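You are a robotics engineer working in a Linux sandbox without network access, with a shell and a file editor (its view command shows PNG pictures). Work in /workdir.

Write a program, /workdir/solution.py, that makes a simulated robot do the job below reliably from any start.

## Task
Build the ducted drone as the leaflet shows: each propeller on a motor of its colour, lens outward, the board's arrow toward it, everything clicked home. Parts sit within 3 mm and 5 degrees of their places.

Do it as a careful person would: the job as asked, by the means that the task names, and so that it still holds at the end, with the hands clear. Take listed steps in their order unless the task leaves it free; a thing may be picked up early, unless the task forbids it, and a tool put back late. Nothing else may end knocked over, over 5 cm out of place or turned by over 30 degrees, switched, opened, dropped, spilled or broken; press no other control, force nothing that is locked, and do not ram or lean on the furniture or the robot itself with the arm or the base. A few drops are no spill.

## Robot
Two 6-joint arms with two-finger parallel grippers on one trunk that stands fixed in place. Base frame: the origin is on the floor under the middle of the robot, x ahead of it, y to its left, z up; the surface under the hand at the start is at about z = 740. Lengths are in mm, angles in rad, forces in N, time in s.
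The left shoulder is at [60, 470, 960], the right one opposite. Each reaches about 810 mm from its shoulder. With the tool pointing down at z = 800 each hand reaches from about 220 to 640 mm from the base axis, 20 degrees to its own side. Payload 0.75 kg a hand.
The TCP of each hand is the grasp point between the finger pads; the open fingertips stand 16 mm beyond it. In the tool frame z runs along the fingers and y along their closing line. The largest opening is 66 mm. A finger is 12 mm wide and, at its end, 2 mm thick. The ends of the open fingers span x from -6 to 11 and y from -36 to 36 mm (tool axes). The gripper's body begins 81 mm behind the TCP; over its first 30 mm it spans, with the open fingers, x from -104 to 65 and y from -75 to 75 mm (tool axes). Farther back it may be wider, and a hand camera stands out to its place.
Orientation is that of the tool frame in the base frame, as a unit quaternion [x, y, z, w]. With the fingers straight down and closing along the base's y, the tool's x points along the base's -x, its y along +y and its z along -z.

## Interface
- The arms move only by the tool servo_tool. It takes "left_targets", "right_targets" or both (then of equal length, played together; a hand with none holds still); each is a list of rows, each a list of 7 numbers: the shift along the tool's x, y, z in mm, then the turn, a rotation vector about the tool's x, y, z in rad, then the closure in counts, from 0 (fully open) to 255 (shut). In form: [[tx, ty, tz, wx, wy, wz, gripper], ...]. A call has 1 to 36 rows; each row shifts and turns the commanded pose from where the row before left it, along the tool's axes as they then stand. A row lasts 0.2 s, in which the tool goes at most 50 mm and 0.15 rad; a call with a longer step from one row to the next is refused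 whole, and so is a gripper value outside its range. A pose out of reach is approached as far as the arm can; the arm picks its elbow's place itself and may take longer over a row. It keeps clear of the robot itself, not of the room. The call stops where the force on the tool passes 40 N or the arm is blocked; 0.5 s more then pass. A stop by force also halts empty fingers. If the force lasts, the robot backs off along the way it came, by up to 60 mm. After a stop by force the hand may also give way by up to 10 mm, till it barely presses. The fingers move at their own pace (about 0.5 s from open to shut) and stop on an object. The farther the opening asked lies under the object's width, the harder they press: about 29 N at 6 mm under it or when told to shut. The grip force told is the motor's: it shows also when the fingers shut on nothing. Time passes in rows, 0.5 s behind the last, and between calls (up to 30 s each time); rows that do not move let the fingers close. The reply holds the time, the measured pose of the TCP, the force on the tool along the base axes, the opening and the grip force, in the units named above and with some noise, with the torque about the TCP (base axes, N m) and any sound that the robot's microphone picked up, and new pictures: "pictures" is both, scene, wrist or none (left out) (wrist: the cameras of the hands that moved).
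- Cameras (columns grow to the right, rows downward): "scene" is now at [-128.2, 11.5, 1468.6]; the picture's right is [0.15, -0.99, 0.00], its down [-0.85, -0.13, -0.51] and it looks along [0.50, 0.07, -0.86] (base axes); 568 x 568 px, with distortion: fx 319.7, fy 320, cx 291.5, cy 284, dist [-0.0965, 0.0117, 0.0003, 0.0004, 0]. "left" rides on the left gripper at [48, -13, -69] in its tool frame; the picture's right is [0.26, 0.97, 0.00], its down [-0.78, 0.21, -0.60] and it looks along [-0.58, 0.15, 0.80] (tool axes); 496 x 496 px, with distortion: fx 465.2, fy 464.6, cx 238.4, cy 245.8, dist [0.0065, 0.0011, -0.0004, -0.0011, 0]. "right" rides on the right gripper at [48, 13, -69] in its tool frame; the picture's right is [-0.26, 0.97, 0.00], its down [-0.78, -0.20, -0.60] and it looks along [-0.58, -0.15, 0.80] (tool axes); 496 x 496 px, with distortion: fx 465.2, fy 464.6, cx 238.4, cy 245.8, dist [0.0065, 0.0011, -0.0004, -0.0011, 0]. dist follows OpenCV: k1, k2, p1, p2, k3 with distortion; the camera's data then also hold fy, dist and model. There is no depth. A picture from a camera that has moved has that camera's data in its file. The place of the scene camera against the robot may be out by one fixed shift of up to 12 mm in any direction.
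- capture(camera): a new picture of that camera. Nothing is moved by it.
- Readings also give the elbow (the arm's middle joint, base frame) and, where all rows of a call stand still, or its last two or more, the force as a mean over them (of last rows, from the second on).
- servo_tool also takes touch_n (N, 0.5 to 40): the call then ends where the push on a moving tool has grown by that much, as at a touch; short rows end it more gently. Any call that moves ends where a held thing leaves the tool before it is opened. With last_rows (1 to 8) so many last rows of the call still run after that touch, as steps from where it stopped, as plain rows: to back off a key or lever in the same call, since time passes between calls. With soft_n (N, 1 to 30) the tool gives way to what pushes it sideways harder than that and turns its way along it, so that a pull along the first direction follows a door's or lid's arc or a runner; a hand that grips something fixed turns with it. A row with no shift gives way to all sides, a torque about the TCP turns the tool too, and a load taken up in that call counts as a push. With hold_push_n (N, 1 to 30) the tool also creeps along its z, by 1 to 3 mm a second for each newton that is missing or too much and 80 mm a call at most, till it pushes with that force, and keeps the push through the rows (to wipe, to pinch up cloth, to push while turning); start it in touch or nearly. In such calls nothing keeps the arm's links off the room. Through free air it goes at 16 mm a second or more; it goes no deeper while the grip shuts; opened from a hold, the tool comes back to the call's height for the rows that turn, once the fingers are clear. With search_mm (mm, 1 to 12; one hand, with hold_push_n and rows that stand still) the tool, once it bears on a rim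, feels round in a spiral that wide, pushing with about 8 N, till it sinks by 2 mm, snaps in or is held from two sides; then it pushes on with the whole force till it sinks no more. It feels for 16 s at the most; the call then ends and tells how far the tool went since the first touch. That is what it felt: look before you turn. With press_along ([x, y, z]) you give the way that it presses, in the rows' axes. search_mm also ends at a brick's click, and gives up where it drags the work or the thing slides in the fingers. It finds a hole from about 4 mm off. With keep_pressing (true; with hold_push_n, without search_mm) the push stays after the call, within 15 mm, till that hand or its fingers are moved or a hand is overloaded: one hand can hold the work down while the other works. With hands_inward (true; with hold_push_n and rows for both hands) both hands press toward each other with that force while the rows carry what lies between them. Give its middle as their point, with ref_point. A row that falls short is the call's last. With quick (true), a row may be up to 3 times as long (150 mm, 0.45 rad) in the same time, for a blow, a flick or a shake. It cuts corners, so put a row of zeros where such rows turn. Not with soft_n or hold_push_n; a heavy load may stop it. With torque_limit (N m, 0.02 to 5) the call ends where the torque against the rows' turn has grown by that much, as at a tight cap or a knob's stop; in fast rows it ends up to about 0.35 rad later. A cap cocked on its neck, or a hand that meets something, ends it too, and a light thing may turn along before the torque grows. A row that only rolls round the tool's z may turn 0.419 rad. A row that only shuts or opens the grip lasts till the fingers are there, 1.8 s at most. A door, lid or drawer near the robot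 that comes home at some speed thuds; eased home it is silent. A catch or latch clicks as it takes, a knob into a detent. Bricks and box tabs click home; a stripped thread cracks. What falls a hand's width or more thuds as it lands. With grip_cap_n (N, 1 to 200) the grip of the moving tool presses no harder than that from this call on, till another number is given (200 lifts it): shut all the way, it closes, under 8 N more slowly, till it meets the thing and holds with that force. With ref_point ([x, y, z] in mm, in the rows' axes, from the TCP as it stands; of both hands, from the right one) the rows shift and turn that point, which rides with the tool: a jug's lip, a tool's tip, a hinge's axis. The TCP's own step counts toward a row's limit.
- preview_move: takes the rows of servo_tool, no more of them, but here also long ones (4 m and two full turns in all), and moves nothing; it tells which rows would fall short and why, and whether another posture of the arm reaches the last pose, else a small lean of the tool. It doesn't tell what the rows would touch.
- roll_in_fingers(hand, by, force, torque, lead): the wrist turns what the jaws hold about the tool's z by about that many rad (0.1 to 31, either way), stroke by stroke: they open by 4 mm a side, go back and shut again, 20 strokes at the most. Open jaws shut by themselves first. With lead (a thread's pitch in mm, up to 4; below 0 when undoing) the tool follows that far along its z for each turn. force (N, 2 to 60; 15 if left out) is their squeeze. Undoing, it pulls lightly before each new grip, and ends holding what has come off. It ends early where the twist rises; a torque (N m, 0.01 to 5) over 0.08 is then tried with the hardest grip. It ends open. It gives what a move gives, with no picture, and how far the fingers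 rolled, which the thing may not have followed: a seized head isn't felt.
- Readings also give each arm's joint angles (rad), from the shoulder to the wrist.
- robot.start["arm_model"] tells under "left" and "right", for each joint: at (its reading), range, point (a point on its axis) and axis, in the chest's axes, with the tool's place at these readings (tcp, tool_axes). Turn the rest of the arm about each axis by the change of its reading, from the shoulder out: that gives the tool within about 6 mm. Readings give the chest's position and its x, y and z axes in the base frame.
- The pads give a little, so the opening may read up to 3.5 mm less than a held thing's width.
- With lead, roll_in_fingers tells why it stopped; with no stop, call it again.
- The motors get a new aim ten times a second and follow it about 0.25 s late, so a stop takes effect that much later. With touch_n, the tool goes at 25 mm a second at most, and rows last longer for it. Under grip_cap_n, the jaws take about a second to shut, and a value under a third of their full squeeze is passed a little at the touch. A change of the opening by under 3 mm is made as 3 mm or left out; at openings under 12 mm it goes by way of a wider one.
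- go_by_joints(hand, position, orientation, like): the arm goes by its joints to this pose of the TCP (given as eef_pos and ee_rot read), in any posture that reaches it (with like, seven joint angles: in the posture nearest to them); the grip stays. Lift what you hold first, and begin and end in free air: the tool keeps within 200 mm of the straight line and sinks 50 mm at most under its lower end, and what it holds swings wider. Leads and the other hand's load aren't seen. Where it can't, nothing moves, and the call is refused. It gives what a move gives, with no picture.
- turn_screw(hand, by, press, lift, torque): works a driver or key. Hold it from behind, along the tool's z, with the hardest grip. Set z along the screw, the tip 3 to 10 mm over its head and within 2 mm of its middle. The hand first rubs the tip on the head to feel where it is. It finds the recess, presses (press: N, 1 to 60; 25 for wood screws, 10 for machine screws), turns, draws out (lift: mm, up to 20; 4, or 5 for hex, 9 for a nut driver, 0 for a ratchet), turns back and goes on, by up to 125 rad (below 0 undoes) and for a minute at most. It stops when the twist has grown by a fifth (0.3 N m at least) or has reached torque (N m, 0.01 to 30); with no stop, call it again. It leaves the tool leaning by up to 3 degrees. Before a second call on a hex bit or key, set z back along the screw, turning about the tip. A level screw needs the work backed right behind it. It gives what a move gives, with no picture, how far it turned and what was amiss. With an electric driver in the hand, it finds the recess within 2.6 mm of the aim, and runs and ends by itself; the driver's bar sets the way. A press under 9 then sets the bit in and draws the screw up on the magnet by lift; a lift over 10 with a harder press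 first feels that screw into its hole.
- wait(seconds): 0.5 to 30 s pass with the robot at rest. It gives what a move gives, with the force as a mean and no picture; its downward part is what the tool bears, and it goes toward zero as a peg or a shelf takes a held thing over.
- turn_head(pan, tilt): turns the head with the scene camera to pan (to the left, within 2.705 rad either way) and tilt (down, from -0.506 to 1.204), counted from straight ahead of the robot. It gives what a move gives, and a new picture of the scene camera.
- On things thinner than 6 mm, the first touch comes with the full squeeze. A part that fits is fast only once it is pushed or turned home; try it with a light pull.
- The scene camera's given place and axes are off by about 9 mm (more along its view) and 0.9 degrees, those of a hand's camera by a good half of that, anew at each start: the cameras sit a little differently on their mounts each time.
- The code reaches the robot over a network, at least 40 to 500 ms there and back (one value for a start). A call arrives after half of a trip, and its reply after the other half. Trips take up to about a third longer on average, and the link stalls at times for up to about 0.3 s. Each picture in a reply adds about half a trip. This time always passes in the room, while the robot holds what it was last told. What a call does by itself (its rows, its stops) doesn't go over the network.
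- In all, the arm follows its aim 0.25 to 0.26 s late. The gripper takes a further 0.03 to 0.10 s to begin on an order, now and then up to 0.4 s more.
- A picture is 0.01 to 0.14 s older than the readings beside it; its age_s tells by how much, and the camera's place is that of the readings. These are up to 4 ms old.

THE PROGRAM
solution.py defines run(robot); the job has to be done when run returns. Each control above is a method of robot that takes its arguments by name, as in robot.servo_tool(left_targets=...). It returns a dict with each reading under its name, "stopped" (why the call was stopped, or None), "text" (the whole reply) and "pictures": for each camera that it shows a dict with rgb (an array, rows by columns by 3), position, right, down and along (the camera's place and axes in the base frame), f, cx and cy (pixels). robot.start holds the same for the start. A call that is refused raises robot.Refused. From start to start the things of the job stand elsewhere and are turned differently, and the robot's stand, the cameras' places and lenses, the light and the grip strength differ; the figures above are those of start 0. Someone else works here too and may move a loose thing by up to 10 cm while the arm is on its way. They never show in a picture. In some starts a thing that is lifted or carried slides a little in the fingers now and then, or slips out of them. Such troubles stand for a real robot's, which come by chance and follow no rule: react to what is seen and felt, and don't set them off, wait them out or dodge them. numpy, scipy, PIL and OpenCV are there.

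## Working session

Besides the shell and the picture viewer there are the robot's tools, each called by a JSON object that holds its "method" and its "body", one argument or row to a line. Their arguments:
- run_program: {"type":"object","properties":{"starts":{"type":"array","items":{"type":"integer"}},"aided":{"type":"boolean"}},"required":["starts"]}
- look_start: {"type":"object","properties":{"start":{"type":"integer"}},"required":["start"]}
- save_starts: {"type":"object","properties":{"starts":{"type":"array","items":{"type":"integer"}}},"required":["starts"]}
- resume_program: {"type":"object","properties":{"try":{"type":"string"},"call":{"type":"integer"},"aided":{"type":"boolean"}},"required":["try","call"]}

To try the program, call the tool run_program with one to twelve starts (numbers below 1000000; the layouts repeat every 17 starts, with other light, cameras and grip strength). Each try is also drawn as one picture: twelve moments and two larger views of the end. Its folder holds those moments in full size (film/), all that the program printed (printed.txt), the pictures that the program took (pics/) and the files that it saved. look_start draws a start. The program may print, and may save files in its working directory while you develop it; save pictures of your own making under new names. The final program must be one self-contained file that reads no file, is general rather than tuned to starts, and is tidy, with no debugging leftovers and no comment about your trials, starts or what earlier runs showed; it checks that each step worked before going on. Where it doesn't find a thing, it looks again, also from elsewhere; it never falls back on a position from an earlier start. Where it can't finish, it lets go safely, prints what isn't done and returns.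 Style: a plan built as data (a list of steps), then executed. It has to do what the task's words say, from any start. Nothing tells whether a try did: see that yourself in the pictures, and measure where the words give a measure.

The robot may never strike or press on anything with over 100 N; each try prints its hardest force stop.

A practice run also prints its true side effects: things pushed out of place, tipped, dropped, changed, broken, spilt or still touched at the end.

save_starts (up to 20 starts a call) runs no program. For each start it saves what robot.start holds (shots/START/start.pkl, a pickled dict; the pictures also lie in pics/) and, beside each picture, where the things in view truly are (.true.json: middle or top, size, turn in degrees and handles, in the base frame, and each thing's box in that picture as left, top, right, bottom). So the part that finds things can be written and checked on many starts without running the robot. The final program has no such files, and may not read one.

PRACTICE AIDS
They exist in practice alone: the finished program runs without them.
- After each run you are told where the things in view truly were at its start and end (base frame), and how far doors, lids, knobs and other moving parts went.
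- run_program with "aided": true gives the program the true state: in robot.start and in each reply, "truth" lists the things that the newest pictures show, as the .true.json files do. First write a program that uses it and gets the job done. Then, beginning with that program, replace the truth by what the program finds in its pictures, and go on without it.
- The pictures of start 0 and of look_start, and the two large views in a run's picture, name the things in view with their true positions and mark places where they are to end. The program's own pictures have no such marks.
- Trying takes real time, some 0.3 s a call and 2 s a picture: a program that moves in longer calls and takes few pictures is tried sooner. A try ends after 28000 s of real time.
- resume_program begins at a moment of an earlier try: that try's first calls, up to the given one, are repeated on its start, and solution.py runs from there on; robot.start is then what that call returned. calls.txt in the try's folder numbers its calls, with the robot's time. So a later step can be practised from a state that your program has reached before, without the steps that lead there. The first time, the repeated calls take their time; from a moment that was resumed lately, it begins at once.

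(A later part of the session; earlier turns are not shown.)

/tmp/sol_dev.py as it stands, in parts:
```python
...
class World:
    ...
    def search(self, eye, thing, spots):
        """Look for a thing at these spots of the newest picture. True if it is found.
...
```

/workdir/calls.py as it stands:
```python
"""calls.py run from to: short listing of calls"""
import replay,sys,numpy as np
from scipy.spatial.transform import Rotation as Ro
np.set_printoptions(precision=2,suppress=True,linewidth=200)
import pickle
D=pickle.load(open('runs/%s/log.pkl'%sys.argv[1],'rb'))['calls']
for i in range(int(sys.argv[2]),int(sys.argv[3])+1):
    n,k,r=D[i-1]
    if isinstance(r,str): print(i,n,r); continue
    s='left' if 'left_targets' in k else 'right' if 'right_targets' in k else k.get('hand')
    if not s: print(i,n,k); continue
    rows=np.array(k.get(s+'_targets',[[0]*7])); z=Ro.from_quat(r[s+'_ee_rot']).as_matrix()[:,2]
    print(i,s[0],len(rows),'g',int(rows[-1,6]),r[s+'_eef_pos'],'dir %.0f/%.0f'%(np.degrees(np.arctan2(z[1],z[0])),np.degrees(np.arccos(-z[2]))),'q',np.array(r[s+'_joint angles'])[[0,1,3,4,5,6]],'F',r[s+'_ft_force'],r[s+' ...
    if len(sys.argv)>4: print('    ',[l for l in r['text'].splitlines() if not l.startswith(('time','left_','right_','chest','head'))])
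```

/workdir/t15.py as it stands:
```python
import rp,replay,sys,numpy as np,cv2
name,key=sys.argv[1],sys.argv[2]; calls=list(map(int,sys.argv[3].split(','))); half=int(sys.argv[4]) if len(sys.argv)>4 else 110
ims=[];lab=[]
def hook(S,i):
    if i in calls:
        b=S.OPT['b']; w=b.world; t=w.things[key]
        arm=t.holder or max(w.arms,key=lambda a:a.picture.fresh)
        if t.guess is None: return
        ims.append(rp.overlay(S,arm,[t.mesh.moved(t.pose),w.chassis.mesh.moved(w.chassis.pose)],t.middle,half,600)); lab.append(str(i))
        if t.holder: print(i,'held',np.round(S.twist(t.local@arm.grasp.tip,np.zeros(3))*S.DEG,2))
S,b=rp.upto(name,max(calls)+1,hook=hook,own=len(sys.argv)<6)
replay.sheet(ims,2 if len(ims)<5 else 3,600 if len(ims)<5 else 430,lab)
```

```bash
cd /workdir && cat src/c_pictures.py
```

```text
# ====================================================================== pictures
class Picture:
    """An undistorted, white-balanced picture. pose is the camera's as the robot gives it."""

    def __init__(self, data, white=None):
        self.K = np.array([[data['f'], 0, data['cx']], [0, data.get('fy', data['f']), data['cy']], [0, 0, 1.0]])
        self.focal, self.centre = self.K[[0, 1], [0, 1]], self.K[:2, 2]
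        u, _, v = np.linalg.svd(np.array([data['right'], data['down'], data['along']]).T)
        self.pose = pose(u @ v, data['position'])
        distortion = np.array(data.get('dist', np.zeros(5)), float)
        rgb = cv2.undistort(np.ascontiguousarray(data['rgb']), self.K, distortion).astype(np.float32)
        self.size = np.array(rgb.shape[1::-1])
        self.white = self.colour_cast(rgb) if white is None else white
        self.rgb = cv2.GaussianBlur(rgb / self.white.astype(np.float32), (0, 0), 0.7)
        hsv = cv2.cvtColor(self.rgb / 255, cv2.COLOR_RGB2HSV)
        self.hue, self.vivid = hsv[..., 0], hsv[..., 1] * hsv[..., 2] / (hsv[..., 2] + 0.047)
        self.maps = {PLAIN: np.log(self.rgb.mean(2) + 15)}

    @staticmethod
    def colour_cast(rgb):
        small = cv2.resize(rgb, (62, 62), interpolation=cv2.INTER_AREA).reshape(-1, 3)
        top = small.max(1)
        grey = small[(np.ptp(small, axis=1) < 0.2 * top) & (top > 50) & (top < 245)]
        return np.median(grey / grey.mean(1, keepdims=True), axis=0) if len(grey) > 50 else np.ones(3)

    def likeness(self, material):
        """How much each pixel looks like a coloured material (0 to 1); for PLAIN, the log of its brightness."""
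        if material not in self.maps:
            hue, width = HUES[material]
            off = np.abs((self.hue - hue + 180) % 360 - 180)
            self.maps[material] = np.clip((self.vivid - 0.13) / 0.3, 0, 1) * np.clip(2 - off / width * 1.3, 0, 1)
        return self.maps[material]

    def project(self, points):
        return points[..., :2] / points[..., 2:] * self.focal + self.centre

    def rays(self, pixels):
        slopes = (np.asarray(pixels, float) - self.centre) / self.focal
        return np.concatenate([slopes, np.ones(slopes.shape[:-1] + (1,))], -1)

    def shows(self, point, margin=0.0):
        return point[2] > 3 and bool((np.abs(self.project(point) - self.size / 2) < self.size / 2 - margin).all())


def sample(image, pixels):
    xy = pixels.reshape(len(pixels), -1, 2).astype(np.float32)
    values = cv2.remap(image, xy[..., 0], xy[..., 1], cv2.INTER_LINEAR, borderMode=cv2.BORDER_REPLICATE)
    return values.reshape(pixels.shape[:-1] + image.shape[2:])


class Layer:
    """Meshes given in a camera's frame, as that camera sees them."""

    def __init__(self, picture, meshes):
        self.picture = picture
        corners, planes, material = [np.zeros((0, 4, 2))], [np.zeros((0, 3))], [np.zeros(0, int)]
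        for mesh in meshes:
            shown = (mesh.heights < -1e-6) & (mesh.points[mesh.quads][..., 2].min(1) > 3)
            corners.append(picture.project(mesh.points[mesh.quads[shown]]))
            planes.append(mesh.normals[shown] / mesh.heights[shown, None])
            material.append(mesh.material[shown])
        self.corners, self.planes, self.material = np.vstack(corners), np.vstack(planes), np.hstack(material)
        self.low, self.high = self.corners.min(1).astype(np.float32), self.corners.max(1).astype(np.float32)

    def behind(self, pixels):
        """Material and depth at each pixel; the table lies behind everything."""
        material, depth = np.full(len(pixels), LIGHT), np.full(len(pixels), np.inf)
        near = np.nonzero((self.high > pixels.min(0)).all(1) & (self.low < pixels.max(0)).all(1))[0]
        x, y, low, high = *pixels.astype(np.float32).T[..., None], self.low[near], self.high[near]
        p, f = np.nonzero((x >= low[:, 0]) & (x <= high[:, 0]) & (y >= low[:, 1]) & (y <= high[:, 1]))
        a = self.corners[near[f]] - pixels[p, None]
        b = np.roll(a, -1, axis=1)
        hit = (a[..., 0] * b[..., 1] - a[..., 1] * b[..., 0] <= 1e-9).all(1)
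        p, f = p[hit], near[f[hit]]
        z = 1 / (self.planes[f] * self.picture.rays(pixels[p])).sum(1)
        order = np.argsort(-z)
        material[p[order]], depth[p[order]] = self.material[f[order]], z[order]
        return material, depth

    def mask(self, materials):
        image = np.zeros(self.picture.size[::-1], np.uint8)
        for corners in self.corners[np.isin(self.material, materials)]:
            cv2.fillConvexPoly(image, np.round(np.clip(corners, -3000, 3000)).astype(np.int32), 1)
        return image


def contrast(inner, outer):
    """The map in which the border of two materials shows (-1: none), and the sign of the step there (0: faint)."""
    if {inner, outer} == {YELLOW, GOLD} or inner == outer:
        return -1, 0
    if inner in HUES or outer in HUES:
        return (inner, -1) if inner in HUES else (outer, 1)
    if inner in SHADES and outer in SHADES:
        return PLAIN, np.sign(int((SHADES[outer] - SHADES[inner]) / 2))
    return -1, 0


CONTRASTS = np.array([[contrast(a, b) for b in range(PURPLE + 1)] for a in range(PURPLE + 1)])


class Outline:
    """Points along the borders of a mesh that should show in a picture, in front of and behind the scenery."""

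    def __init__(self, mesh, scenery, spacing):
        picture = self.picture = scenery.picture
        front, materials = (mesh.heights < 0)[mesh.sides], mesh.material[mesh.sides]
        borders = (front[:, 0] != front[:, 1]) | (front.all(1) & (materials[:, 0] != materials[:, 1]))
        ends = mesh.points[mesh.edges[borders]]
        ends = ends[ends[..., 2].min(1) > 20]
        along = np.diff(picture.project(ends), axis=1)[:, 0]
        lengths = np.linalg.norm(along, axis=1)
        total = np.r_[0, np.cumsum(np.minimum(lengths, 1500))]
        marks = np.arange(spacing / 2, total[-1], spacing)
        e = np.searchsorted(total, marks) - 1
        t = (marks - total[e]) / (total[e + 1] - total[e])
        t = t * ends[e, 0, 2] / (t * ends[e, 0, 2] + (1 - t) * ends[e, 1, 2])
        self.points = ends[e, 0] + t[:, None] * (ends[e, 1] - ends[e, 0])
        self.pixels, self.normals = picture.project(self.points), along[e, ::-1] * (-1, 1) / lengths[e, None]
        self.map = self.sign = self.within = np.zeros(len(e), int)
        self.keep(((self.pixels > 5) & (self.pixels < picture.size - 6)).all(1))
        if len(self):
            beside = np.vstack([self.pixels + side * self.normals for side in (-2.5, -0.3, 0.3, 2.5)])
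            (own, own_depth), (other, other_depth) = Layer(picture, [mesh]).behind(beside), scenery.behind(beside)
            mine = (own_depth < other_depth + 3).reshape(4, -1)
            material = np.where(mine.ravel(), own, other).reshape(4, -1)
            depth = np.where(mine.ravel(), own_depth, other_depth).reshape(4, -1)
            (self.map, self.sign), self.within = CONTRASTS[material[1], material[2]].T, mine.all(0)
            self.keep((depth[1:3].max(0) > 0.988 * self.points[:, 2]) & mine[1:3].any(0) & (self.map >= 0)
                      & (material[0] == material[1]) & (material[2] == material[3]))

    def __len__(self):
        return len(self.points)

    def keep(self, which):
        self.points, self.pixels, self.normals = self.points[which], self.pixels[which], self.normals[which]
        self.map, self.sign, self.within = self.map[which], self.sign[which], self.within[which]

    def read(self, pixels):
        """Each point's map at its own row of pixels, signed so that it should rise along the normal."""
        values = np.zeros(pixels.shape[:-1], np.float32)
        for which in set(self.map):
            values[self.map == which] = sample(self.picture.likeness(which), pixels[self.map == which])
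        return np.where(self.sign[:, None] < 0, -values, values)

    def best_shift(self, reach):
        """The shift in pixels that lays the outline best on the picture's edges, and the score there."""
        if len(self) < 6:
            return np.zeros(2), 0.0
        self.keep(np.linspace(0, len(self) - 1, min(120, len(self))).astype(int))
        grid = float(np.clip(np.ptp(self.pixels, axis=0).max() / 30, 1.5, 3.5))
        span = np.arange(-(reach // grid), reach // grid + 1) * grid
        shifts = np.stack(np.meshgrid(span, span), -1).reshape(-1, 2)
        pixels, across = self.pixels[:, None] + shifts, 1.1 * grid * self.normals[:, None]
        rise = self.read(pixels + across) - self.read(pixels - across)
        rise = np.where(self.sign[:, None] == 0, np.minimum(np.abs(rise), 0.25), np.clip(rise, -0.2, 0.6)) / 0.6
        score = np.where(self.map == PLAIN, 0.7, 1.0) @ rise / len(self)
        best = np.argmax(score * (1 - 0.1 * (shifts ** 2).sum(1) / reach ** 2))
        return shifts[best], float(score[best])

    def find_edges(self, reach):
        """The distance along each normal to the picture's edge, and how clear that edge is (0 to 1)."""
        span = np.arange(-reach - 4, reach + 4.01, 0.5)
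        values = self.read(self.pixels[:, None] + span[:, None] * self.normals[:, None])
        steps, at = np.array([values[:, 12:-4] - values[:, 4:-12], values[:, 14:-2] - values[:, 2:-14]]), span[8:-8]
        rise = np.where(self.sign[:, None] == 0, np.abs(steps), steps).min(0)
        peak = rise >= ndimage.maximum_filter1d(rise, 3, axis=1)
        best = np.argmax(peak * np.minimum(rise, 0.35 + 0.3 * rise) * np.exp(-0.5 * (at / (0.9 * reach)) ** 2), axis=1)
        offset, near = at[best], np.arange(-3, 3.01, 0.5)
        for _ in range(2):
            colours = sample(self.picture.rgb, self.pixels[:, None] + (offset[:, None] + near)[..., None] * self.normals[:, None])
            step = colours[:, -2:].mean(1) - colours[:, :2].mean(1)
            axis = step - 0.7 * step.mean(1, keepdims=True) * (self.map != PLAIN)[:, None]
            slope = np.clip(np.diff((colours * axis[:, None]).sum(2), axis=1), 0, None) ** 2
            offset = offset + slope @ (near[1:] - 0.25) / (slope.sum(1) + 1e-9)
        return offset, np.clip((rise[np.arange(len(best)), best] - 0.08) / 0.25, 0, 1)

    def slopes(self, about):
        """How far each point moves along its normal, in pixels, for a small turn round a point and a shift."""
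        normals = self.normals * self.picture.focal
        shift = np.c_[normals, -(normals * self.points[:, :2]).sum(1) / self.points[:, 2]] / self.points[:, 2:]
        return np.c_[np.cross(self.points - about, shift), shift]


Fit = namedtuple('Fit', 'pose info hits share merit')


def fit(mesh, scenery, expected, doubt, about, start):
    """Lay a mesh on the picture's edges. doubt is the covariance of its expected pose, for turns round about."""
    T, trust = start, np.linalg.inv(doubt)
    for reach in 11, 6, 4, 3:
        outline = Outline(mesh.moved(T), scenery, 6 if reach > 5 else 3.5)
        if len(outline) < 6:
            return Fit(T, np.zeros((6, 6)), 0, 0.0, 0.0)
        (offset, clear), sure = outline.find_edges(reach), outline.sign != 0
        slopes, gone, step = outline.slopes(about), twist(T @ inv(expected), about), np.zeros(6)
        for scale in np.geomspace(reach, max(0.8, reach / 5), 6):
            weight = np.where(sure, 0.5, 0.2) * clear / (1 + ((offset - slopes @ step) / scale) ** 2) ** 2 / max(1, scale / 2) ** 2
            info = slopes.T @ (weight[:, None] * slopes)
            step = np.linalg.solve(info + trust, slopes.T @ (weight * offset) - trust @ gone)
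        T = nudge(step, about) @ T
    misfit = np.abs(offset - slopes @ step)
    hit = (clear > 0.2) & (misfit < np.maximum(1.5, 0.33 * scenery.picture.focal[0] / outline.points[:, 2]))
    votes = sure * (1 + outline.within)
    merit = (np.minimum(2 * clear, 1) / (1 + misfit ** 2) * np.where(sure, 1, 0.4) - 0.4 * sure).sum()
    DEBUG.update(outline=outline, offset=np.where(clear > 0.2, offset, np.nan))  # dev
    return Fit(T, info, int(hit.sum()), float(hit @ votes / max(votes.sum(), 8)), float(merit))


def first_guesses(mesh, scenery, expected, doubt, about):
    """Poses to begin a fit from: the best of all shifts in the picture and of the two likeliest other changes."""
    outline, picture = Outline(mesh.moved(expected), scenery, 5), scenery.picture
    if len(outline) < 6:
        return [expected]
    root = np.linalg.cholesky(doubt)
    moves = outline.slopes(about) @ root
    shifts = np.linalg.solve(outline.normals.T @ outline.normals + 0.02 * len(outline) * np.eye(2), outline.normals.T @ moves)
    _, sizes, modes = np.linalg.svd((moves - outline.normals @ shifts) / np.sqrt(len(outline)), full_matrices=False)
    blur = length(shifts)
    if blur < 3 and sizes[0] < 2:
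        return [expected]
    ranges = [np.arange(-n, n + 1) * 4.5 / size for size in sizes[:2] for n in [min(int(0.5 * size + 0.3), 5)]]
    trials = [nudge(root @ (np.array(amounts) @ modes[:2]), about) @ expected
              for amounts in itertools.product(*ranges) if length(amounts) < 3.2]
    found = []
    for T in trials:
        shift, score = Outline(mesh.moved(T), scenery, 5).best_shift(min(2.5 * blur + 5, 110))
        ray = picture.rays(picture.project(about) + shift)
        found.append((score, pose(rot(np.cross(about / length(about), ray / length(ray)))) @ T))
    DEBUG.update(blur=blur, trials=len(trials))  # dev
    return [T for _, T in sorted(found, key=lambda trial: -trial[0])]
```

View /workdir/v/m.png

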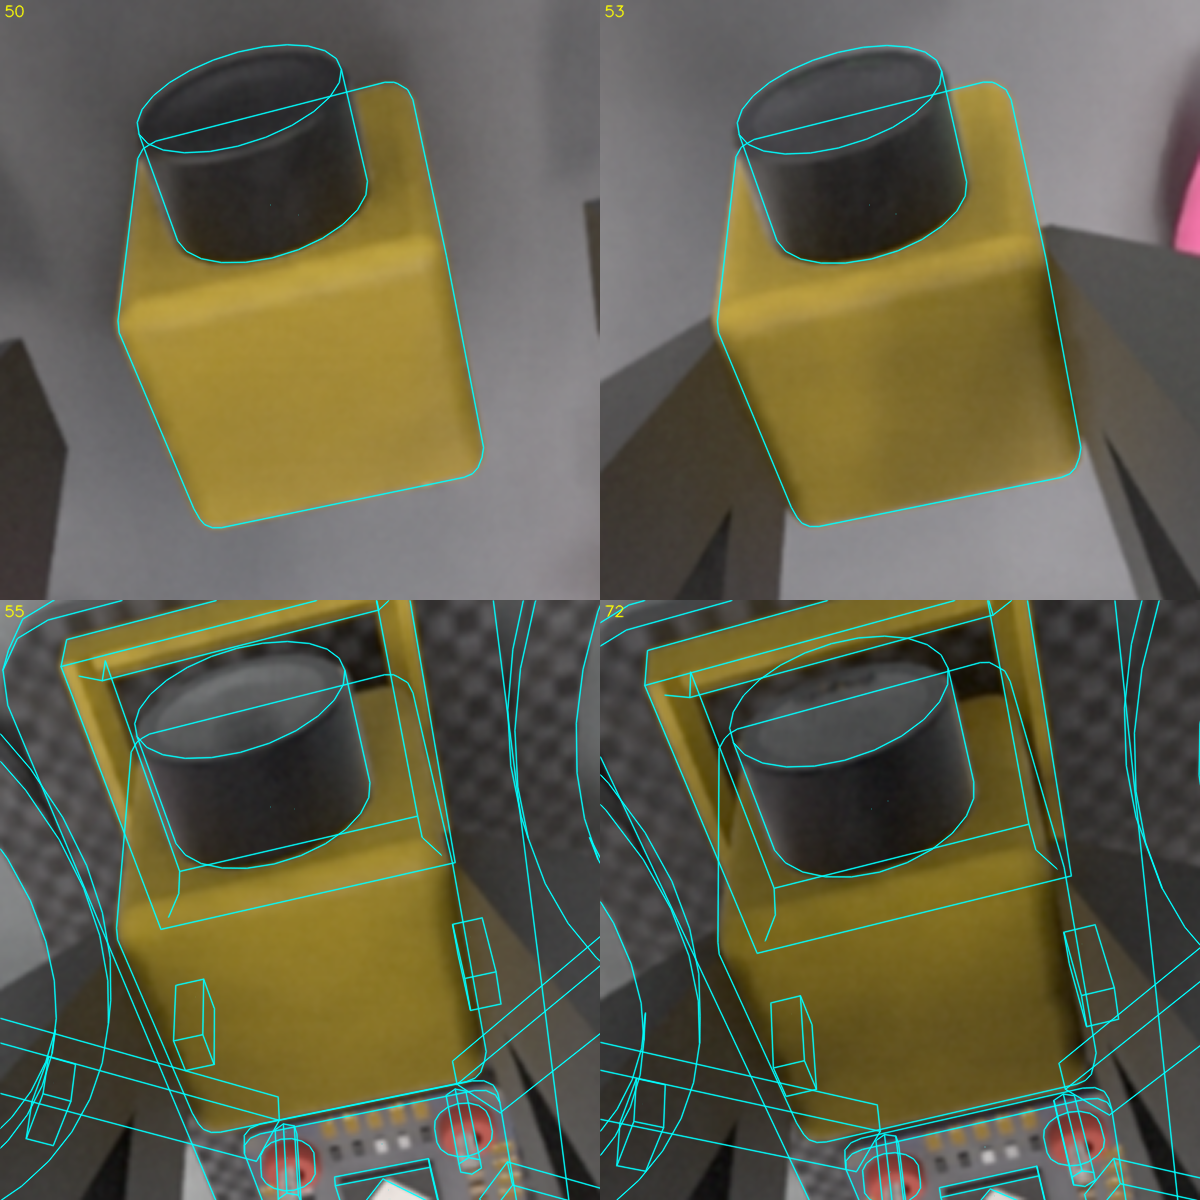

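```bash
cd /workdir && grep -n "STEP fit the battery" runs/016_start31/notes.txt runs/016_start18/notes.txt; a=$(grep "STEP fit the battery" runs/016_start31/notes.txt | awk '{print $1}'); awk -v a=$a '$1>=a && $1<=a+42' runs/016_start31/notes.txt | sed 's/\[ */[/g; s/  */ /g' | cut -c1-170 | grep -v "trim\|fingers" | head -90
```

```text
runs/016_start31/notes.txt:615:329 STEP fit the battery time 850
runs/016_start18/notes.txt:675:332 STEP fit the battery time 1138
329 track left chassis share 0.80 hits 920 odd 0.8 blur 5/3 [0.19 -0.16 -0.11 0.63 0.4 0.13] (352.7 -0.6 740.2) yaw -159.0 tilt 0.3
329 track left duct 4 share 0.95 hits 260 odd 2.4 blur 6/1 [-0.15 0.06 -0.04 0.6 -0.18 1.1 ] (373.6 76.0 747.0) yaw -53.4 tilt 0.5
329 checked [-0.35 -0.33 -0. -0.01 0.13 0.31]
329 STEP fit the battery time 850
329 taking battery 9.93 right
331 track right battery share 0.86 hits 47 odd 0.7 blur 8/1 [-0.13 0.23 -0.14 0.9 0.38 -0.7 ] (709.8 -297.3 741.0) yaw 21.4 tilt 0.1
332 track right battery share 1.00 hits 130 odd 0.1 blur 4/1 [0.04 -0.12 -0.07 0.13 0.06 -0.26] (709.8 -297.7 740.6) yaw 21.3 tilt 0.1
333 track right battery share 1.00 hits 160 odd 5.4 blur 6/1 [-0.27 -0.05 -0.03 -0.11 -0.04 -1.53] (708.6 -298.2 741.1) yaw 21.3 tilt 0.3
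334 grip battery gap 29.00 off [0.11 0.51 -0.04 -0.33 -0.42 1.09]
336 track right battery share 0.92 hits 137 odd 0.2 blur 11/15 [0.14 -0.17 -0.2 -0.18 -0.16 -0.39] (705.4 -298.8 772.1) yaw 21.3 tilt 2.1
337 track right battery share 0.82 hits 157 odd 4.3 blur 0/0 [0.64 -0.12 -0.14 -0.17 -0.2 -0.61] (350.4 -0.5 802.0) yaw 20.8 tilt 0.3
337 track right chassis share 0.84 hits 230 odd 7.9 blur 7/3 [-0.96 0.78 -0. 0.19 -1.04 -0.23] (352.0 -0.2 739.2) yaw -158.4 tilt 1.1
337 went to 35.20 [0.29 0.62 -0.78 -0.57 0.34 36.76] [0.8 -0.3 1.2]
338 track right battery share 0.86 hits 156 odd 2.9 blur 0/0 [0.26 -0.19 -0.06 -0.04 -0.06 -0.45] (352.6 3.4 783.1) yaw 20.8 tilt 1.2
338 track right chassis share 0.78 hits 229 odd 2.4 blur 4/1 [-0.28 0.29 0.22 0.21 0.53 -0.13] (352.3 -0.3 740.6) yaw -158.7 tilt 0.5
338 went to 15.20 [1. -0.54 -0.44 2.23 3.41 16.44] [0.3 0.7 0.8]
340 track right battery share 0.85 hits 149 odd 0.7 blur 0/0 [0.14 0.04 0. -0.05 -0.02 -0.19] (352.8 1.7 781.0) yaw 21.1 tilt 0.8
340 track right chassis share 0.79 hits 197 odd 0.5 blur 0/0 [-0.13 0.14 0.09 -0.04 -0.07 -0.03] (352.1 -0.6 740.0) yaw -158.7 tilt 0.2
340 align [0.05 -0.49 0.18 0.13 -0.01 0.03]
341 track right battery share 0.88 hits 151 odd 0.8 blur 0/0 [0.07 0.11 0.02 -0.04 0.03 -0.2 ] (352.0 -0.5 774.5) yaw 21.1 tilt 0.5
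341 track right chassis share 0.86 hits 214 odd 1.5 blur 7/3 [-0.35 -0.33 -0.13 0.33 -0.16 0.11] (352.2 -0.3 739.9) yaw -159.1 tilt 0.4
341 went to 4.20 [0.58 0.31 0. 0.06 -0.26 8.5 ] [-1.2 -1.6 3.5]
342 track right battery share 0.86 hits 145 odd 0.8 blur 0/0 [0.11 0.1 0.04 -0.04 0.01 -0.19] (354.2 1.8 774.1) yaw 21.2 tilt 0.7
342 track right chassis share 0.91 hits 215 odd 1.1 blur 7/3 [-0.37 -0.16 -0.14 0.1 0.05 0.35] (352.5 -0.4 740.0) yaw -159.0 tilt 0.5
342 went to 0.00 [0.58 -0.36 0.08 2.75 1.37 8.06] [-2.9 -8.6 2.5]
344 track right battery share 0.85 hits 149 odd 0.4 blur 0/0 [0.11 0.03 0.01 -0.03 -0.01 -0.14] (353.0 1.7 780.5) yaw 21.0 tilt 1.2
344 track right chassis share 0.81 hits 216 odd 1.5 blur 0/0 [0.05 0.15 0.07 -0.33 -0.33 -0.27] (351.7 -0.8 739.8) yaw -158.8 tilt 0.1
344 went to 15.20 [0.69 -0.99 -0.12 2.18 1.9 14.66] [1. 1.7 0.9]
345 track right battery share 0.88 hits 153 odd 0.5 blur 0/0 [0.06 0.09 0.02 -0.03 0.02 -0.15] (352.0 -0.4 773.7) yaw 21.3 tilt 0.3
345 track right chassis share 0.85 hits 205 odd 0.3 blur 7/3 [-0.13 0.03 -0.05 0.43 0.03 0.17] (352.2 -0.1 740.0) yaw -158.9 tilt 0.2
345 went to 4.20 [0.19 -0.07 0.16 -0. -0.22 7.63] [-1.4 -5.6 2.7]
346 track right battery share 0.87 hits 140 odd 0.8 blur 0/0 [0.09 0.07 0.03 -0.04 0.02 -0.18] (353.3 1.2 774.4) yaw 21.0 tilt 0.6
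346 track right chassis share 0.88 hits 217 odd 3.4 blur 7/3 [-0.15 -0.02 -0.04 1.64 0.25 1.35] (353.2 1.3 740.0) yaw -158.9 tilt 0.2
346 went to 0.00 [0.25 -0.43 -0.13 0.37 -0.16 8.37] [-3.9 -5.2 3.7]
347 track right battery share 0.85 hits 136 odd 0.7 blur 0/0 [0.09 0.07 0.02 -0.04 0.02 -0.17] (353.6 1.7 774.8) yaw 21.3 tilt 0.7
347 track right chassis share 0.85 hits 210 odd 3.8 blur 6/3 [-0.1 -0.25 0.03 1.53 0.48 1.45] (353.5 1.6 740.2) yaw -159.2 tilt 0.1
347 went to 0.00 [0.3 -0.56 0.33 0.39 -0. 8.56] [-3.9 -7.9 3.6]
348 track right battery share 0.87 hits 148 odd 0.5 blur 0/0 [0.06 0.09 0.03 -0.03 0.02 -0.14] (355.3 1.6 772.3) yaw 21.0 tilt 1.0
348 track right chassis share 0.89 hits 204 odd 0.3 blur 7/3 [-0.02 -0.12 0.12 0.42 0.09 0.29] (352.7 0.7 740.1) yaw -159.2 tilt 0.1
348 went to 0.00 [0.27 -0.85 0.05 2.87 -0.09 6.22] [-2.4 -6.4 0.8]
350 track right battery share 0.85 hits 156 odd 0.2 blur 0/0 [0.07 -0.08 -0.03 -0.02 -0.02 -0.08] (356.1 2.8 784.5) yaw 20.7 tilt 1.2
350 track right chassis share 0.79 hits 217 odd 1.8 blur 0/0 [0.13 0.36 0.16 0.01 -0.26 -0.09] (352.3 0.4 739.8) yaw -158.8 tilt 0.3
350 went to 15.20 [0.46 -1.08 -0.26 4.51 1.01 18.7 ] [-1.8 -3.1 0.8]
355 track right battery share 0.85 hits 149 odd 0.3 blur 0/0 [0.09 -0.04 -0.03 -0.02 -0.03 -0.11] (353.1 2.1 780.4) yaw 21.0 tilt 0.8
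355 track right chassis share 0.85 hits 197 odd 2.6 blur 0/0 [-0.13 -0.03 0.1 0.74 0.17 0.32] (352.8 1.1 740.2) yaw -159.1 tilt 0.2
355 align [0.17 -0.87 -0.07 0.36 0.98 -0.02]
359 track right battery share 0.85 hits 147 odd 0.3 blur 0/0 [0.07 -0.02 -0.01 -0.01 -0.02 -0.11] (352.9 3.3 781.3) yaw 21.0 tilt 0.6
359 track right chassis share 0.83 hits 198 odd 0.2 blur 0/0 [-0.01 0.02 0.06 0.02 -0.11 -0.11] (352.5 0.8 740.0) yaw -159.1 tilt 0.1
359 align [0.23 -0.48 -0.06 0.49 -0.13 -0.16]
360 track right battery share 0.87 hits 147 odd 0.5 blur 0/0 [0.04 0.08 0.02 -0.04 0.03 -0.13] (353.2 1.2 774.0) yaw 21.1 tilt 0.1
360 track right chassis share 0.90 hits 216 odd 1.0 blur 7/3 [-0.16 -0.1 -0.12 0.44 0.22 0.85] (353.4 1.3 740.0) yaw -159.1 tilt 0.3
360 went to 4.20 [-0.06 0.17 0.11 0.04 -0.18 7.98] [-0.1 -2.1 2. ]
361 track right battery share 0.87 hits 147 odd 0.4 blur 0/0 [0.04 0.08 0.04 -0.03 0.03 -0.12] (353.2 1.5 772.5) yaw 21.1 tilt 0.5
361 track right chassis share 0.86 hits 213 odd 0.6 blur 7/3 [-0.07 -0.09 -0.02 0.57 -0.08 0.65] (353.2 1.6 739.8) yaw -159.2 tilt 0.1
361 went to 0.00 [0.19 -0.34 0.17 0.13 -0.15 6.65] [-1.2 -3.3 4.9]
362 track right battery share 0.87 hits 145 odd 0.5 blur 0/0 [0.05 0.06 0.02 -0.05 0.03 -0.13] (353.2 2.4 772.7) yaw 20.5 tilt 0.7
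362 track right chassis share 0.86 hits 217 odd 1.6 blur 7/3 [-0.04 -0.12 0.04 1.33 0.18 0.48] (353.1 2.5 740.2) yaw -159.3 tilt 0.1
362 went to 0.00 [0.61 -0.25 -0.33 0.19 -0.1 6.5 ] [-4. -9.8 6.3]
363 track right battery share 0.87 hits 139 odd 0.5 blur 0/0 [0.06 0.05 0.03 -0.05 0.02 -0.14] (353.9 2.8 772.6) yaw 20.8 tilt 0.4
363 track right chassis share 0.86 hits 208 odd 2.5 blur 7/3 [-0.06 -0.11 -0.03 1.37 0.36 1.14] (353.9 2.9 740.1) yaw -159.3 tilt 0.1
363 went to 0.00 [0.23 -0.23 -0.01 0.24 -0.1 6.46] [-5.8 -10.4 7.4]
365 track right battery share 0.86 hits 159 odd 0.8 blur 0/0 [0.09 -0.13 -0.01 -0. -0.02 -0.17] (354.9 6.7 783.2) yaw 20.7 tilt 1.5
365 track right chassis share 0.79 hits 228 odd 1.4 blur 0/0 [0.04 0.32 0.2 0.08 -0.17 -0.07] (352.9 1.9 739.9) yaw -159.0 tilt 0.3
365 went to 15.20 [0.91 -1.11 -0.05 3.82 3.87 17.27] [-2.6 -6.3 1.4]
371 track right battery share 0.85 hits 143 odd 0.3 blur 0/0 [0.08 0.02 0. -0.02 -0.01 -0.11] (353.4 4.3 779.6) yaw 21.0 tilt 0.9
371 track right chassis share 0.85 hits 199 odd 2.0 blur 3/1 [-0.13 0.11 0.07 0.62 0.14 0.49] (353.5 2.5 740.0) yaw -159.1 tilt 0.3
371 align [0. -0.84 -0.07 0.64 0.01 -0.04]
```

```bash
cd /workdir && python t15.py 016_start31 "battery" 333,336,341,363 200
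```

```text
336 held [ 0.1  -0.31 -0.02  0.72 -0.07 -1.29]
341 held [ 0.15  0.35  0.03  1.25 -0.06 -1.68]
363 held [ 0.12  0.4   0.03  1.31 -0.06 -1.75]
```

View /workdir/v/m.png

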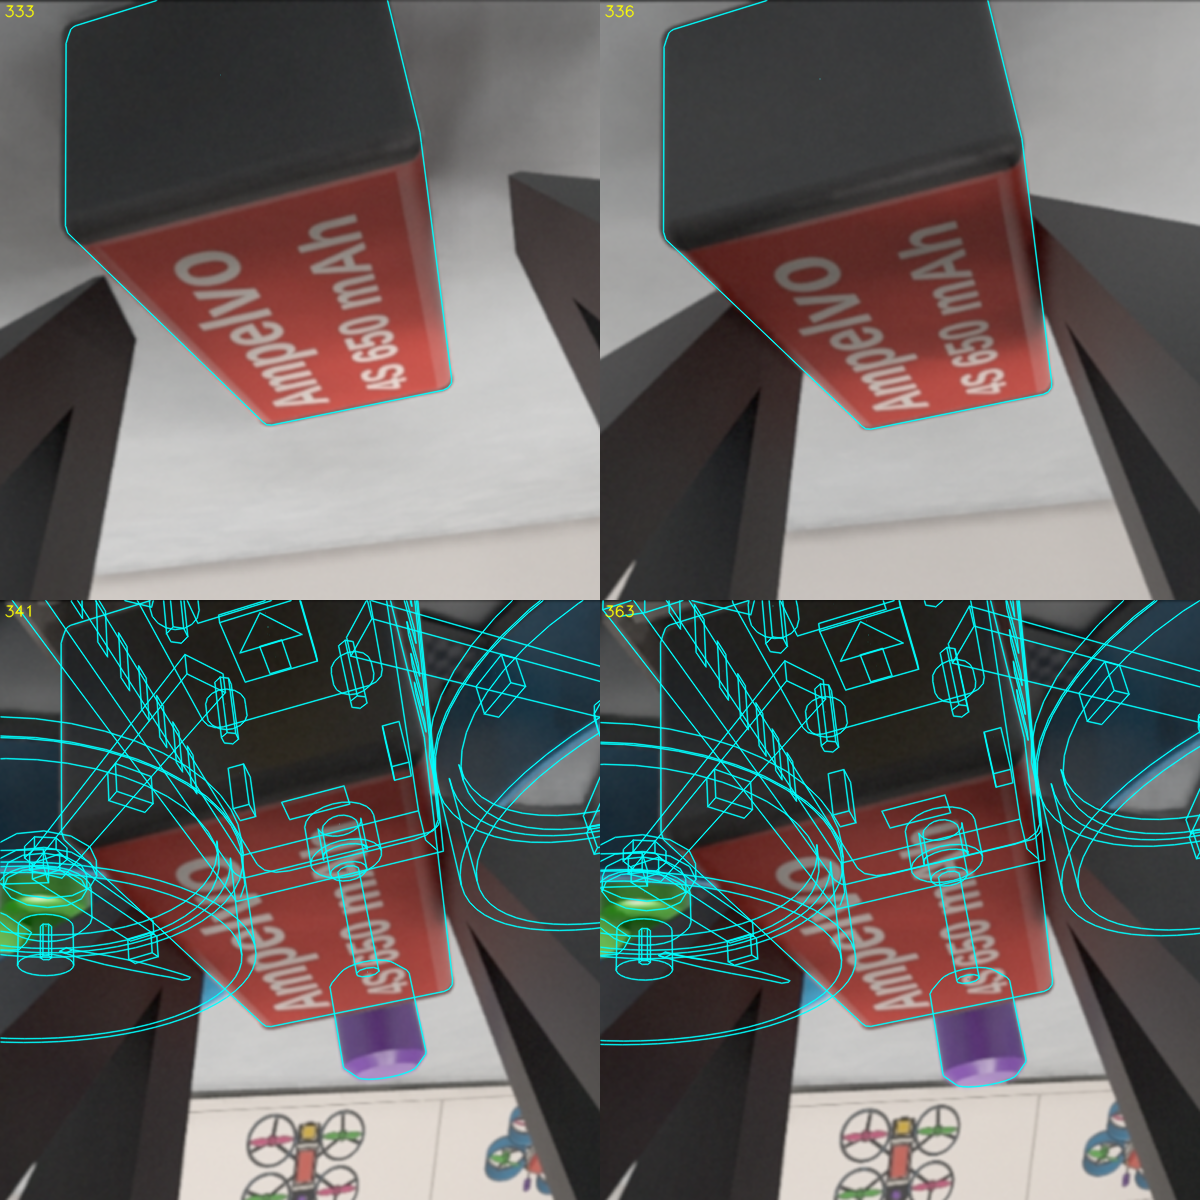

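```bash
cd /workdir && cat > st1.py <<'E'
import glob,re,sys,collections
rows=[]
for f in sorted(glob.glob('runs/01[2346789]_*/notes.txt')+glob.glob('runs/02*/notes.txt')):
    if len(sys.argv)>1 and f[5:8]<sys.argv[1]: continue
    cur=None; tilt=None
    for l in open(f):
        m=re.search(r'STEP (.*) time',l)
        if m: cur=dict(run=f.split('/')[1],step=m.group(1),went=[],lean=None,sb=[]); rows.append(cur); continue
        if cur is None: continue
        m=re.search(r'fingers share.*tilt ([\d.]+)',l)
        if m: tilt=180-float(m.group(1))
        if re.search(r'^\s*\d+ grip',l): cur['lean']=tilt
        m=re.search(r'went to ([\d.]+)',l)
        if m: cur['went'].append(float(m.group(1)))
        if 'SETBACK' in l: cur['sb'].append(l.split('SETBACK')[1].strip()[:50])
ent={'board':11,'camera':5.2,'canopy':11,'antenna':9,'propeller':7,'duct':20,'battery':7.2}
for k,e in ent.items():
    print(k)
    d=collections.defaultdict(list)
    for r in rows:
        if k in r['step'] and r['went'] and r['lean'] is not None:
            d[int(round(r['lean']/8))*8].append(sum(abs(w-e-8)<.01 for w in r['went']))
    for lean in sorted(d): print('   ',lean,len(d[lean]),dict(collections.Counter(d[lean])))
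c=collections.Counter(s for r in rows for s in set(r['sb']))
for s,n in c.most_common(): print(n,s)
E
python st1.py; a=332; awk -v a=$a '$1>=a && $1<=a+42' runs/016_start18/notes.txt | sed 's/\[ */[/g; s/  */ /g' | cut -c1-170 | grep -v "trim\|fingers\|option" | head -70; python calls.py 016_start18 338 372
```

```text
board
    0 18 {1: 17, 2: 1}
    8 3 {1: 3}
    16 1 {1: 1}
    24 2 {1: 2}
camera
    0 11 {2: 1, 1: 10}
    8 5 {1: 4, 35: 1}
    16 5 {1: 5}
    24 3 {1: 3}
canopy
    0 14 {1: 13, 11: 1}
    8 1 {1: 1}
    16 4 {1: 4}
    24 3 {1: 3}
antenna
    40 4 {1: 3, 2: 1}
    48 5 {1: 5}
    64 10 {2: 2, 1: 8}
    72 1 {2: 1}
propeller
    0 39 {1: 39}
    8 11 {1: 11}
    16 9 {1: 9}
    24 12 {1: 12}
    32 5 {1: 4, 2: 1}
duct
    0 51 {1: 48, 2: 2, 4: 1}
    8 7 {1: 6, 2: 1}
    16 7 {1: 6, 2: 1}
    24 2 {1: 2}
    32 1 {1: 1}
battery
    0 8 {1: 8}
    8 1 {1: 1}
    16 3 {1: 1, 2: 2}
    24 1 {1: 1}
    32 2 {1: 1, 35: 1}
    40 1 {1: 1}
    56 1 {1: 1}
5 the chassis is not where it was
4 the nose camera is not where it was
2 the green propeller 1 is not where it was
2 the green propeller 1 is nowhere to be seen
2 the fingers did not close on the antenna as they s
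1 the hand cannot take the flight board to its seat 
1 the right arm was stopped: stopped in row 3 (right
1 the hand cannot take the canopy to its seat as it 
1 the canopy does not go into its seat
1 the pink propeller 2 is not where it was
1 the left arm cannot reach
1 the hand cannot take the duct 1 to its seat as it 
1 the duct 2 did not click
1 the duct 1 is not in its seat
1 SVD did not converge Traceback (most recent call l
1 the right arm was stopped: stopped in row 12 (righ
1 the battery did not click
1 the nose camera does not go into its seat
1 the right arm was stopped: stopped in row 5 (right
1 the duct 4 is not in its seat
1 the battery does not go into its seat
1 the left arm was stopped: left hand out of reach, 
1 no hand can take the canopy
1 the canopy is not where it was
332 track left chassis share 0.70 hits 776 odd 3.8 blur 5/3 [0.12 -0.42 0.44 -1.79 -1.39 -1.1 ] (318.0 97.8 740.2) yaw -138.6 tilt 0.2
332 track left chassis share 0.70 hits 778 odd 0.6 blur 13/27 [0.13 -0.43 0.44 -1.8 -1.4 -1.1 ] (318.0 97.8 740.2) yaw -138.6 tilt 0.2
332 track left chassis share 0.70 hits 772 odd 0.1 blur 47/99 [0.13 -0.43 0.44 -1.78 -1.4 -1.14] (318.0 97.8 740.2) yaw -138.6 tilt 0.2
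332 track left duct 4 share 0.86 hits 250 odd 2.8 blur 6/3 [-0.09 -0.1 0.13 0.03 -1.58 -0.17] (312.3 175.4 745.7) yaw -48.9 tilt 1.5
332 checked [-1.31 0.44 0. 1.3 0.04 -1.12]
332 STEP fit the battery time 1138
332 taking battery 5.02 right
334 track right battery share 1.00 hits 106 odd 2.9 blur 5/1 [0.04 0.1 -0.19 1.68 0.34 -1.24] (503.5 -240.5 746.8) yaw 177.8 tilt 0.4
335 track right battery share 1.00 hits 173 odd 3.8 blur 4/1 [-0.74 0.19 -0.01 0.15 0.08 -1.45] (502.9 -241.5 746.9) yaw 177.8 tilt 1.1
336 track right battery share 0.96 hits 138 odd 0.4 blur 5/1 [0.14 -0.19 -0.13 0.15 0.06 -0.18] (503.7 -241.7 746.2) yaw 177.7 tilt 0.4
338 track right battery share 0.96 hits 138 odd 0.4 blur 0/0 [0.07 0.03 -0.06 0.05 -0.2 -0.03] (503.6 -241.8 746.0) yaw 177.8 tilt 0.5
338 align [-0.1 0.24 -0.32 0.62 -0.08 0.4 ]
339 grip battery gap 29.10 off [-0.25 -0.53 -0.21 -0.42 0.18 0.28]
341 track right battery share 0.93 hits 128 odd 0.5 blur 9/5 [0.95 -0.67 -0.2 -0.04 0.11 0.35] (503.4 -241.6 789.9) yaw 177.3 tilt 0.6
342 TEXT stopped in row 12 (right hand): the held thing left the tool; the commanded pose is now the measured one
342 SETBACK the right arm was stopped: stopped in row 12 (right hand): the held thing left the tool; the commanded pose is now the measured one 
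348 found right battery share 1.00 hits 91 odd 0.0 blur 25/35 [0.36 0.39 0.31 -0.02 0.22 -0.83] (460.4 -106.8 760.4) yaw -105.7 tilt 90.1
348 taking battery 2.64 right
348 ASTRAY right
351 track right battery share 1.00 hits 139 odd 0.4 blur 8/3 [0.31 0.12 0.02 -0.63 -0.61 -0.82] (459.2 -106.8 760.7) yaw -105.7 tilt 90.3
352 track right battery share 1.00 hits 168 odd 0.2 blur 4/1 [-0.22 -0.14 0. -0.05 0.21 -0.09] (459.7 -106.9 761.1) yaw -105.7 tilt 90.1
354 track right battery share 1.00 hits 199 odd 0.2 blur 4/1 [-0.13 0. -0.04 -0.15 0. -0.18] (459.5 -106.9 761.0) yaw -105.7 tilt 90.1
355 grip battery gap 23.10 off [-0.37 0.23 0.03 -0.76 0.24 -0.07]
357 track right battery share 0.82 hits 151 odd 1.3 blur 7/11 [-1.22 1.08 0.37 0.3 0.62 -0.22] (460.4 -105.2 806.1) yaw -105.2 tilt 90.9
357 meeting 22.66 (330.0 70.0 870.0) yaw 119.3 tilt 45.0
358 track right battery share 0.49 hits 100 odd 30.2 blur 0/0 [-1.84 0.21 1.02 -0.47 -0.72 -0.61] (330.3 67.9 870.8) yaw 120.2 tilt 45.5
358 track right battery share 0.89 hits 177 odd 9.2 blur 9/9 [0.94 -0.84 0.23 -0.37 -3.23 3.15] (333.4 69.1 867.5) yaw 118.0 tilt 45.0
359 track left battery share 0.89 hits 122 odd 3.0 blur 9/1 [0.22 0.24 -0.48 -0.16 -1.67 -2.36] (332.7 68.2 870.4) yaw 118.6 tilt 45.2
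360 track left battery share 0.92 hits 196 odd 6.8 blur 4/1 [-1.78 0.21 -0.71 0.13 -0.42 -0.38] (333.1 68.9 868.8) yaw 118.5 tilt 43.2
362 track left battery share 0.84 hits 216 odd 5.5 blur 5/1 [-1.05 0.34 -0.56 -0.05 -0.44 -0.41] (333.2 68.7 869.2) yaw 118.5 tilt 43.0
365 track left battery share 0.86 hits 228 odd 7.4 blur 0/0 [-0.41 0.51 -0.37 0.37 -0.54 -0.74] (332.9 69.0 869.7) yaw 118.5 tilt 43.4
365 align [0.42 -0.13 0.35 1.03 1.04 0.2 ]
366 grip battery gap 57.20 off [-0.02 0.25 0.42 0.63 -0.24 1.23]
370 track left battery share 0.86 hits 244 odd 0.9 blur 6/11 [-1.17 -0.17 -0.33 0.06 -0.06 -0.76] (333.5 68.8 871.0) yaw 118.3 tilt 42.5
371 track left battery share 0.87 hits 241 odd 37.2 blur 0/0 [-1.23 -0.43 0.05 -0.25 0.01 1.92] (316.0 95.9 798.9) yaw 41.7 tilt 1.3
371 track left battery share 0.90 hits 243 odd 2.2 blur 8/5 [-1.2 -0.26 0.11 -0.28 -0.04 2.17] (316.1 95.9 798.6) yaw 41.8 tilt 1.2
371 track left chassis share 0.84 hits 741 odd 0.9 blur 6/1 [0.33 -0.05 0.29 0.17 -0.4 -0.53] (318.5 97.5 740.4) yaw -138.6 tilt 0.4
371 went to 35.20 [-1.42 -0.05 0.35 -2.98 0.66 32.31] [1. -0.8 1.1]
372 track left battery share 0.90 hits 254 odd 0.5 blur 0/0 [0.05 0.39 0.21 0.02 0.02 0.11] (316.5 93.7 778.7) yaw 41.8 tilt 0.4
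372 track left chassis share 0.80 hits 764 odd 0.4 blur 0/0 [0.09 -0.05 0.11 0.14 0.18 0.07] (319.0 97.2 740.1) yaw -138.6 tilt 0.2
372 went to 15.20 [-0.51 0.25 0.4 -4.29 -0.9 12.58] [-4.9 6.5 0.7]
338 r 1 g 62 [498.1, -236.9, 775.5] dir -5/18 q [ 0.57  0.63  1.69 -0.35  0.6   0.81] F [-2.5, -1.2, 2.3] 49.9 
339 r 3 g 255 [499.1, -236.8, 775.7] dir -5/19 q [ 0.57  0.63  1.69 -0.35  0.59  0.81] F [-0.3, 0.3, 3.2] 29.1 
340 r 6 g 255 [500.1, -237.0, 790.6] dir -5/19 q [ 0.56  0.59  1.68 -0.34  0.63  0.8 ] F [2.4, 2.4, -4.6] 29.1 
341 r 6 g 255 [499.5, -238.0, 819.3] dir -5/19 q [ 0.56  0.53  1.68 -0.31  0.69  0.76] F [-0.5, -0.1, -4.7] 29.1 
342 r 27 g 255 [437.2, -125.1, 853.1] dir 8/19 q [ 0.82  0.51  1.59 -0.3   0.8   0.74] F [-0.2, -0.8, 0.3] 0.0 stopped in row 12 (right hand): the held thing left the tool; the commanded pose is now the measured one
343 r 1 g 255 [437.2, -125.1, 853.1] dir 8/19 q [ 0.82  0.51  1.59 -0.3   0.8   0.74] F [-0.3, 0.6, -0.4] 0.0 
344 r 1 g 255 [438.5, -125.2, 853.6] dir 8/19 q [ 0.82  0.51  1.58 -0.29  0.8   0.73] F [2.1, 0.4, -2.2] 0.0 
345 r 3 g 209 [439.8, -124.3, 855.4] dir 9/20 q [ 0.82  0.51  1.58 -0.3   0.79  0.73] F [-0.2, 0.7, -2.9] 12.0 
346 r 3 g 209 [440.1, -124.4, 856.0] dir 9/20 q [ 0.82  0.51  1.58 -0.3   0.79  0.73] F [1.3, 0.5, -3.9] 12.0 
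347 l 1 g 31 [292.4, 499.4, 1012.1] dir 45/1 q [-0.12 -0.41  2.14 -0.01  1.4   0.01] F [-0.4, -0.4, -0.2] 57.5 
348 l 3 g 31 [292.8, 499.6, 1011.5] dir 41/1 q [-0.12 -0.41  2.14 -0.01  1.39  0.01] F [-1.0, -0.3, 1.1] 57.5 
349 r 2 g 0 [440.1, -123.7, 857.6] dir 10/20 q [ 0.82  0.51  1.58 -0.29  0.8   0.73] F [0.9, 2.1, -1.9] 66.0 
350 r 1 g 0 [440.3, -123.6, 857.9] dir 10/20 q [ 0.82  0.51  1.58 -0.29  0.8   0.73] F [-1.0, -0.8, -0.9] 66.0 
351 r 13 g 0 [462.5, -120.9, 843.5] dir -42/4 q [ 0.74  0.74  1.15 -0.07  1.24  1.  ] F [1.4, 1.2, 2.6] 66.0 
352 r 6 g 0 [461.5, -120.4, 806.3] dir -48/3 q [ 0.74  0.81  1.18 -0.07  1.16  1.  ] F [1.2, 1.7, 2.0] 66.0 
353 r 3 g 85 [457.3, -121.2, 804.2] dir -64/3 q [ 0.74  0.81  1.18 -0.05  1.17  1.  ] F [3.1, 2.8, 0.3] 43.9 
354 r 7 g 85 [459.1, -120.8, 778.4] dir -48/3 q [ 0.74  0.84  1.2  -0.06  1.1   1.01] F [3.3, 2.0, 1.6] 43.9 
355 r 3 g 255 [458.9, -120.9, 778.0] dir -47/3 q [ 0.74  0.84  1.2  -0.06  1.09  1.01] F [-0.2, 0.2, 5.9] 23.1 
356 r 6 g 255 [459.4, -120.5, 792.6] dir -49/3 q [ 0.74  0.82  1.19 -0.06  1.13  1.01] F [0.0, 0.1, -4.0] 23.1 
357 r 6 g 255 [459.9, -119.8, 822.3] dir -48/3 q [ 0.74  0.78  1.17 -0.06  1.19  1.01] F [0.4, 0.6, -4.3] 23.1 
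358 r 30 g 255 [314.4, 80.3, 895.9] dir 19/50 q [ 1.36  0.71  1.29 -1.01  0.89 -0.27] F [1.8, 9.5, -2.4] 22.9 
359 l 16 g 0 [388.9, 110.6, 916.5] dir -145/52 q [0.53 0.75 1.17 0.81 1.67 0.95] F [-9.2, 5.0, 0.0] 65.5 
360 l 6 g 0 [362.9, 93.5, 895.1] dir -145/53 q [0.58 0.74 1.26 0.83 1.59 0.93] F [10.0, -5.0, -1.9] 65.5 
361 l 3 g 0 [366.2, 91.3, 900.3] dir -144/52 q [0.58 0.73 1.26 0.83 1.57 0.94] F [5.7, -3.3, -3.0] 65.5 
362 l 8 g 0 [345.9, 80.8, 881.8] dir -145/51 q [0.63 0.73 1.32 0.83 1.51 0.92] F [8.0, -4.3, -1.8] 65.5 
363 l 3 g 0 [347.5, 78.8, 886.3] dir -145/51 q [0.63 0.72 1.31 0.83 1.51 0.93] F [-2.7, 2.1, -2.1] 65.5 
364 l 3 g 0 [346.4, 77.2, 885.0] dir -145/51 q [0.63 0.72 1.31 0.83 1.51 0.93] F [7.1, -5.0, -1.0] 65.5 
365 l 1 g 0 [346.2, 77.3, 885.1] dir -145/51 q [0.63 0.72 1.31 0.83 1.51 0.93] F [5.6, -3.5, -1.8] 65.5 
366 l 3 g 255 [346.2, 77.4, 885.1] dir -145/51 q [0.63 0.72 1.31 0.83 1.5  0.93] F [2.0, -1.0, 0.1] 57.2 
367 r 3 g 97 [313.5, 80.9, 899.7] dir 19/51 q [ 1.36  0.7   1.3  -1.01  0.89 -0.27] F [0.8, 3.7, -1.5] 41.1 
368 r 8 g 97 [279.3, 68.3, 933.9] dir 19/51 q [ 1.42  0.59  1.38 -0.99  0.95 -0.27] F [2.6, 8.2, -2.3] 41.1 
369 r 20 g 97 [290.1, -510.2, 1003.5] dir -92/4 q [-0.11 -0.4   2.16 -0.07  1.38 -0.12] F [-4.5, 0.8, -3.2] 41.1 
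370 l 1 g 255 [346.1, 77.3, 886.4] dir -145/51 q [0.64 0.72 1.31 0.83 1.51 0.93] F [2.5, -1.2, -0.2] 57.2 
371 l 21 g 255 [316.5, 88.6, 826.7] dir 127/9 q [0.97 0.64 1.43 0.01 1.24 0.24] F [1.0, -0.8, 1.1] 56.9 
372 l 6 g 255 [317.2, 86.4, 806.9] dir 131/10 q [0.97 0.69 1.41 0.02 1.22 0.23] F [-4.9, 6.5, 0.7] 56.9 
```

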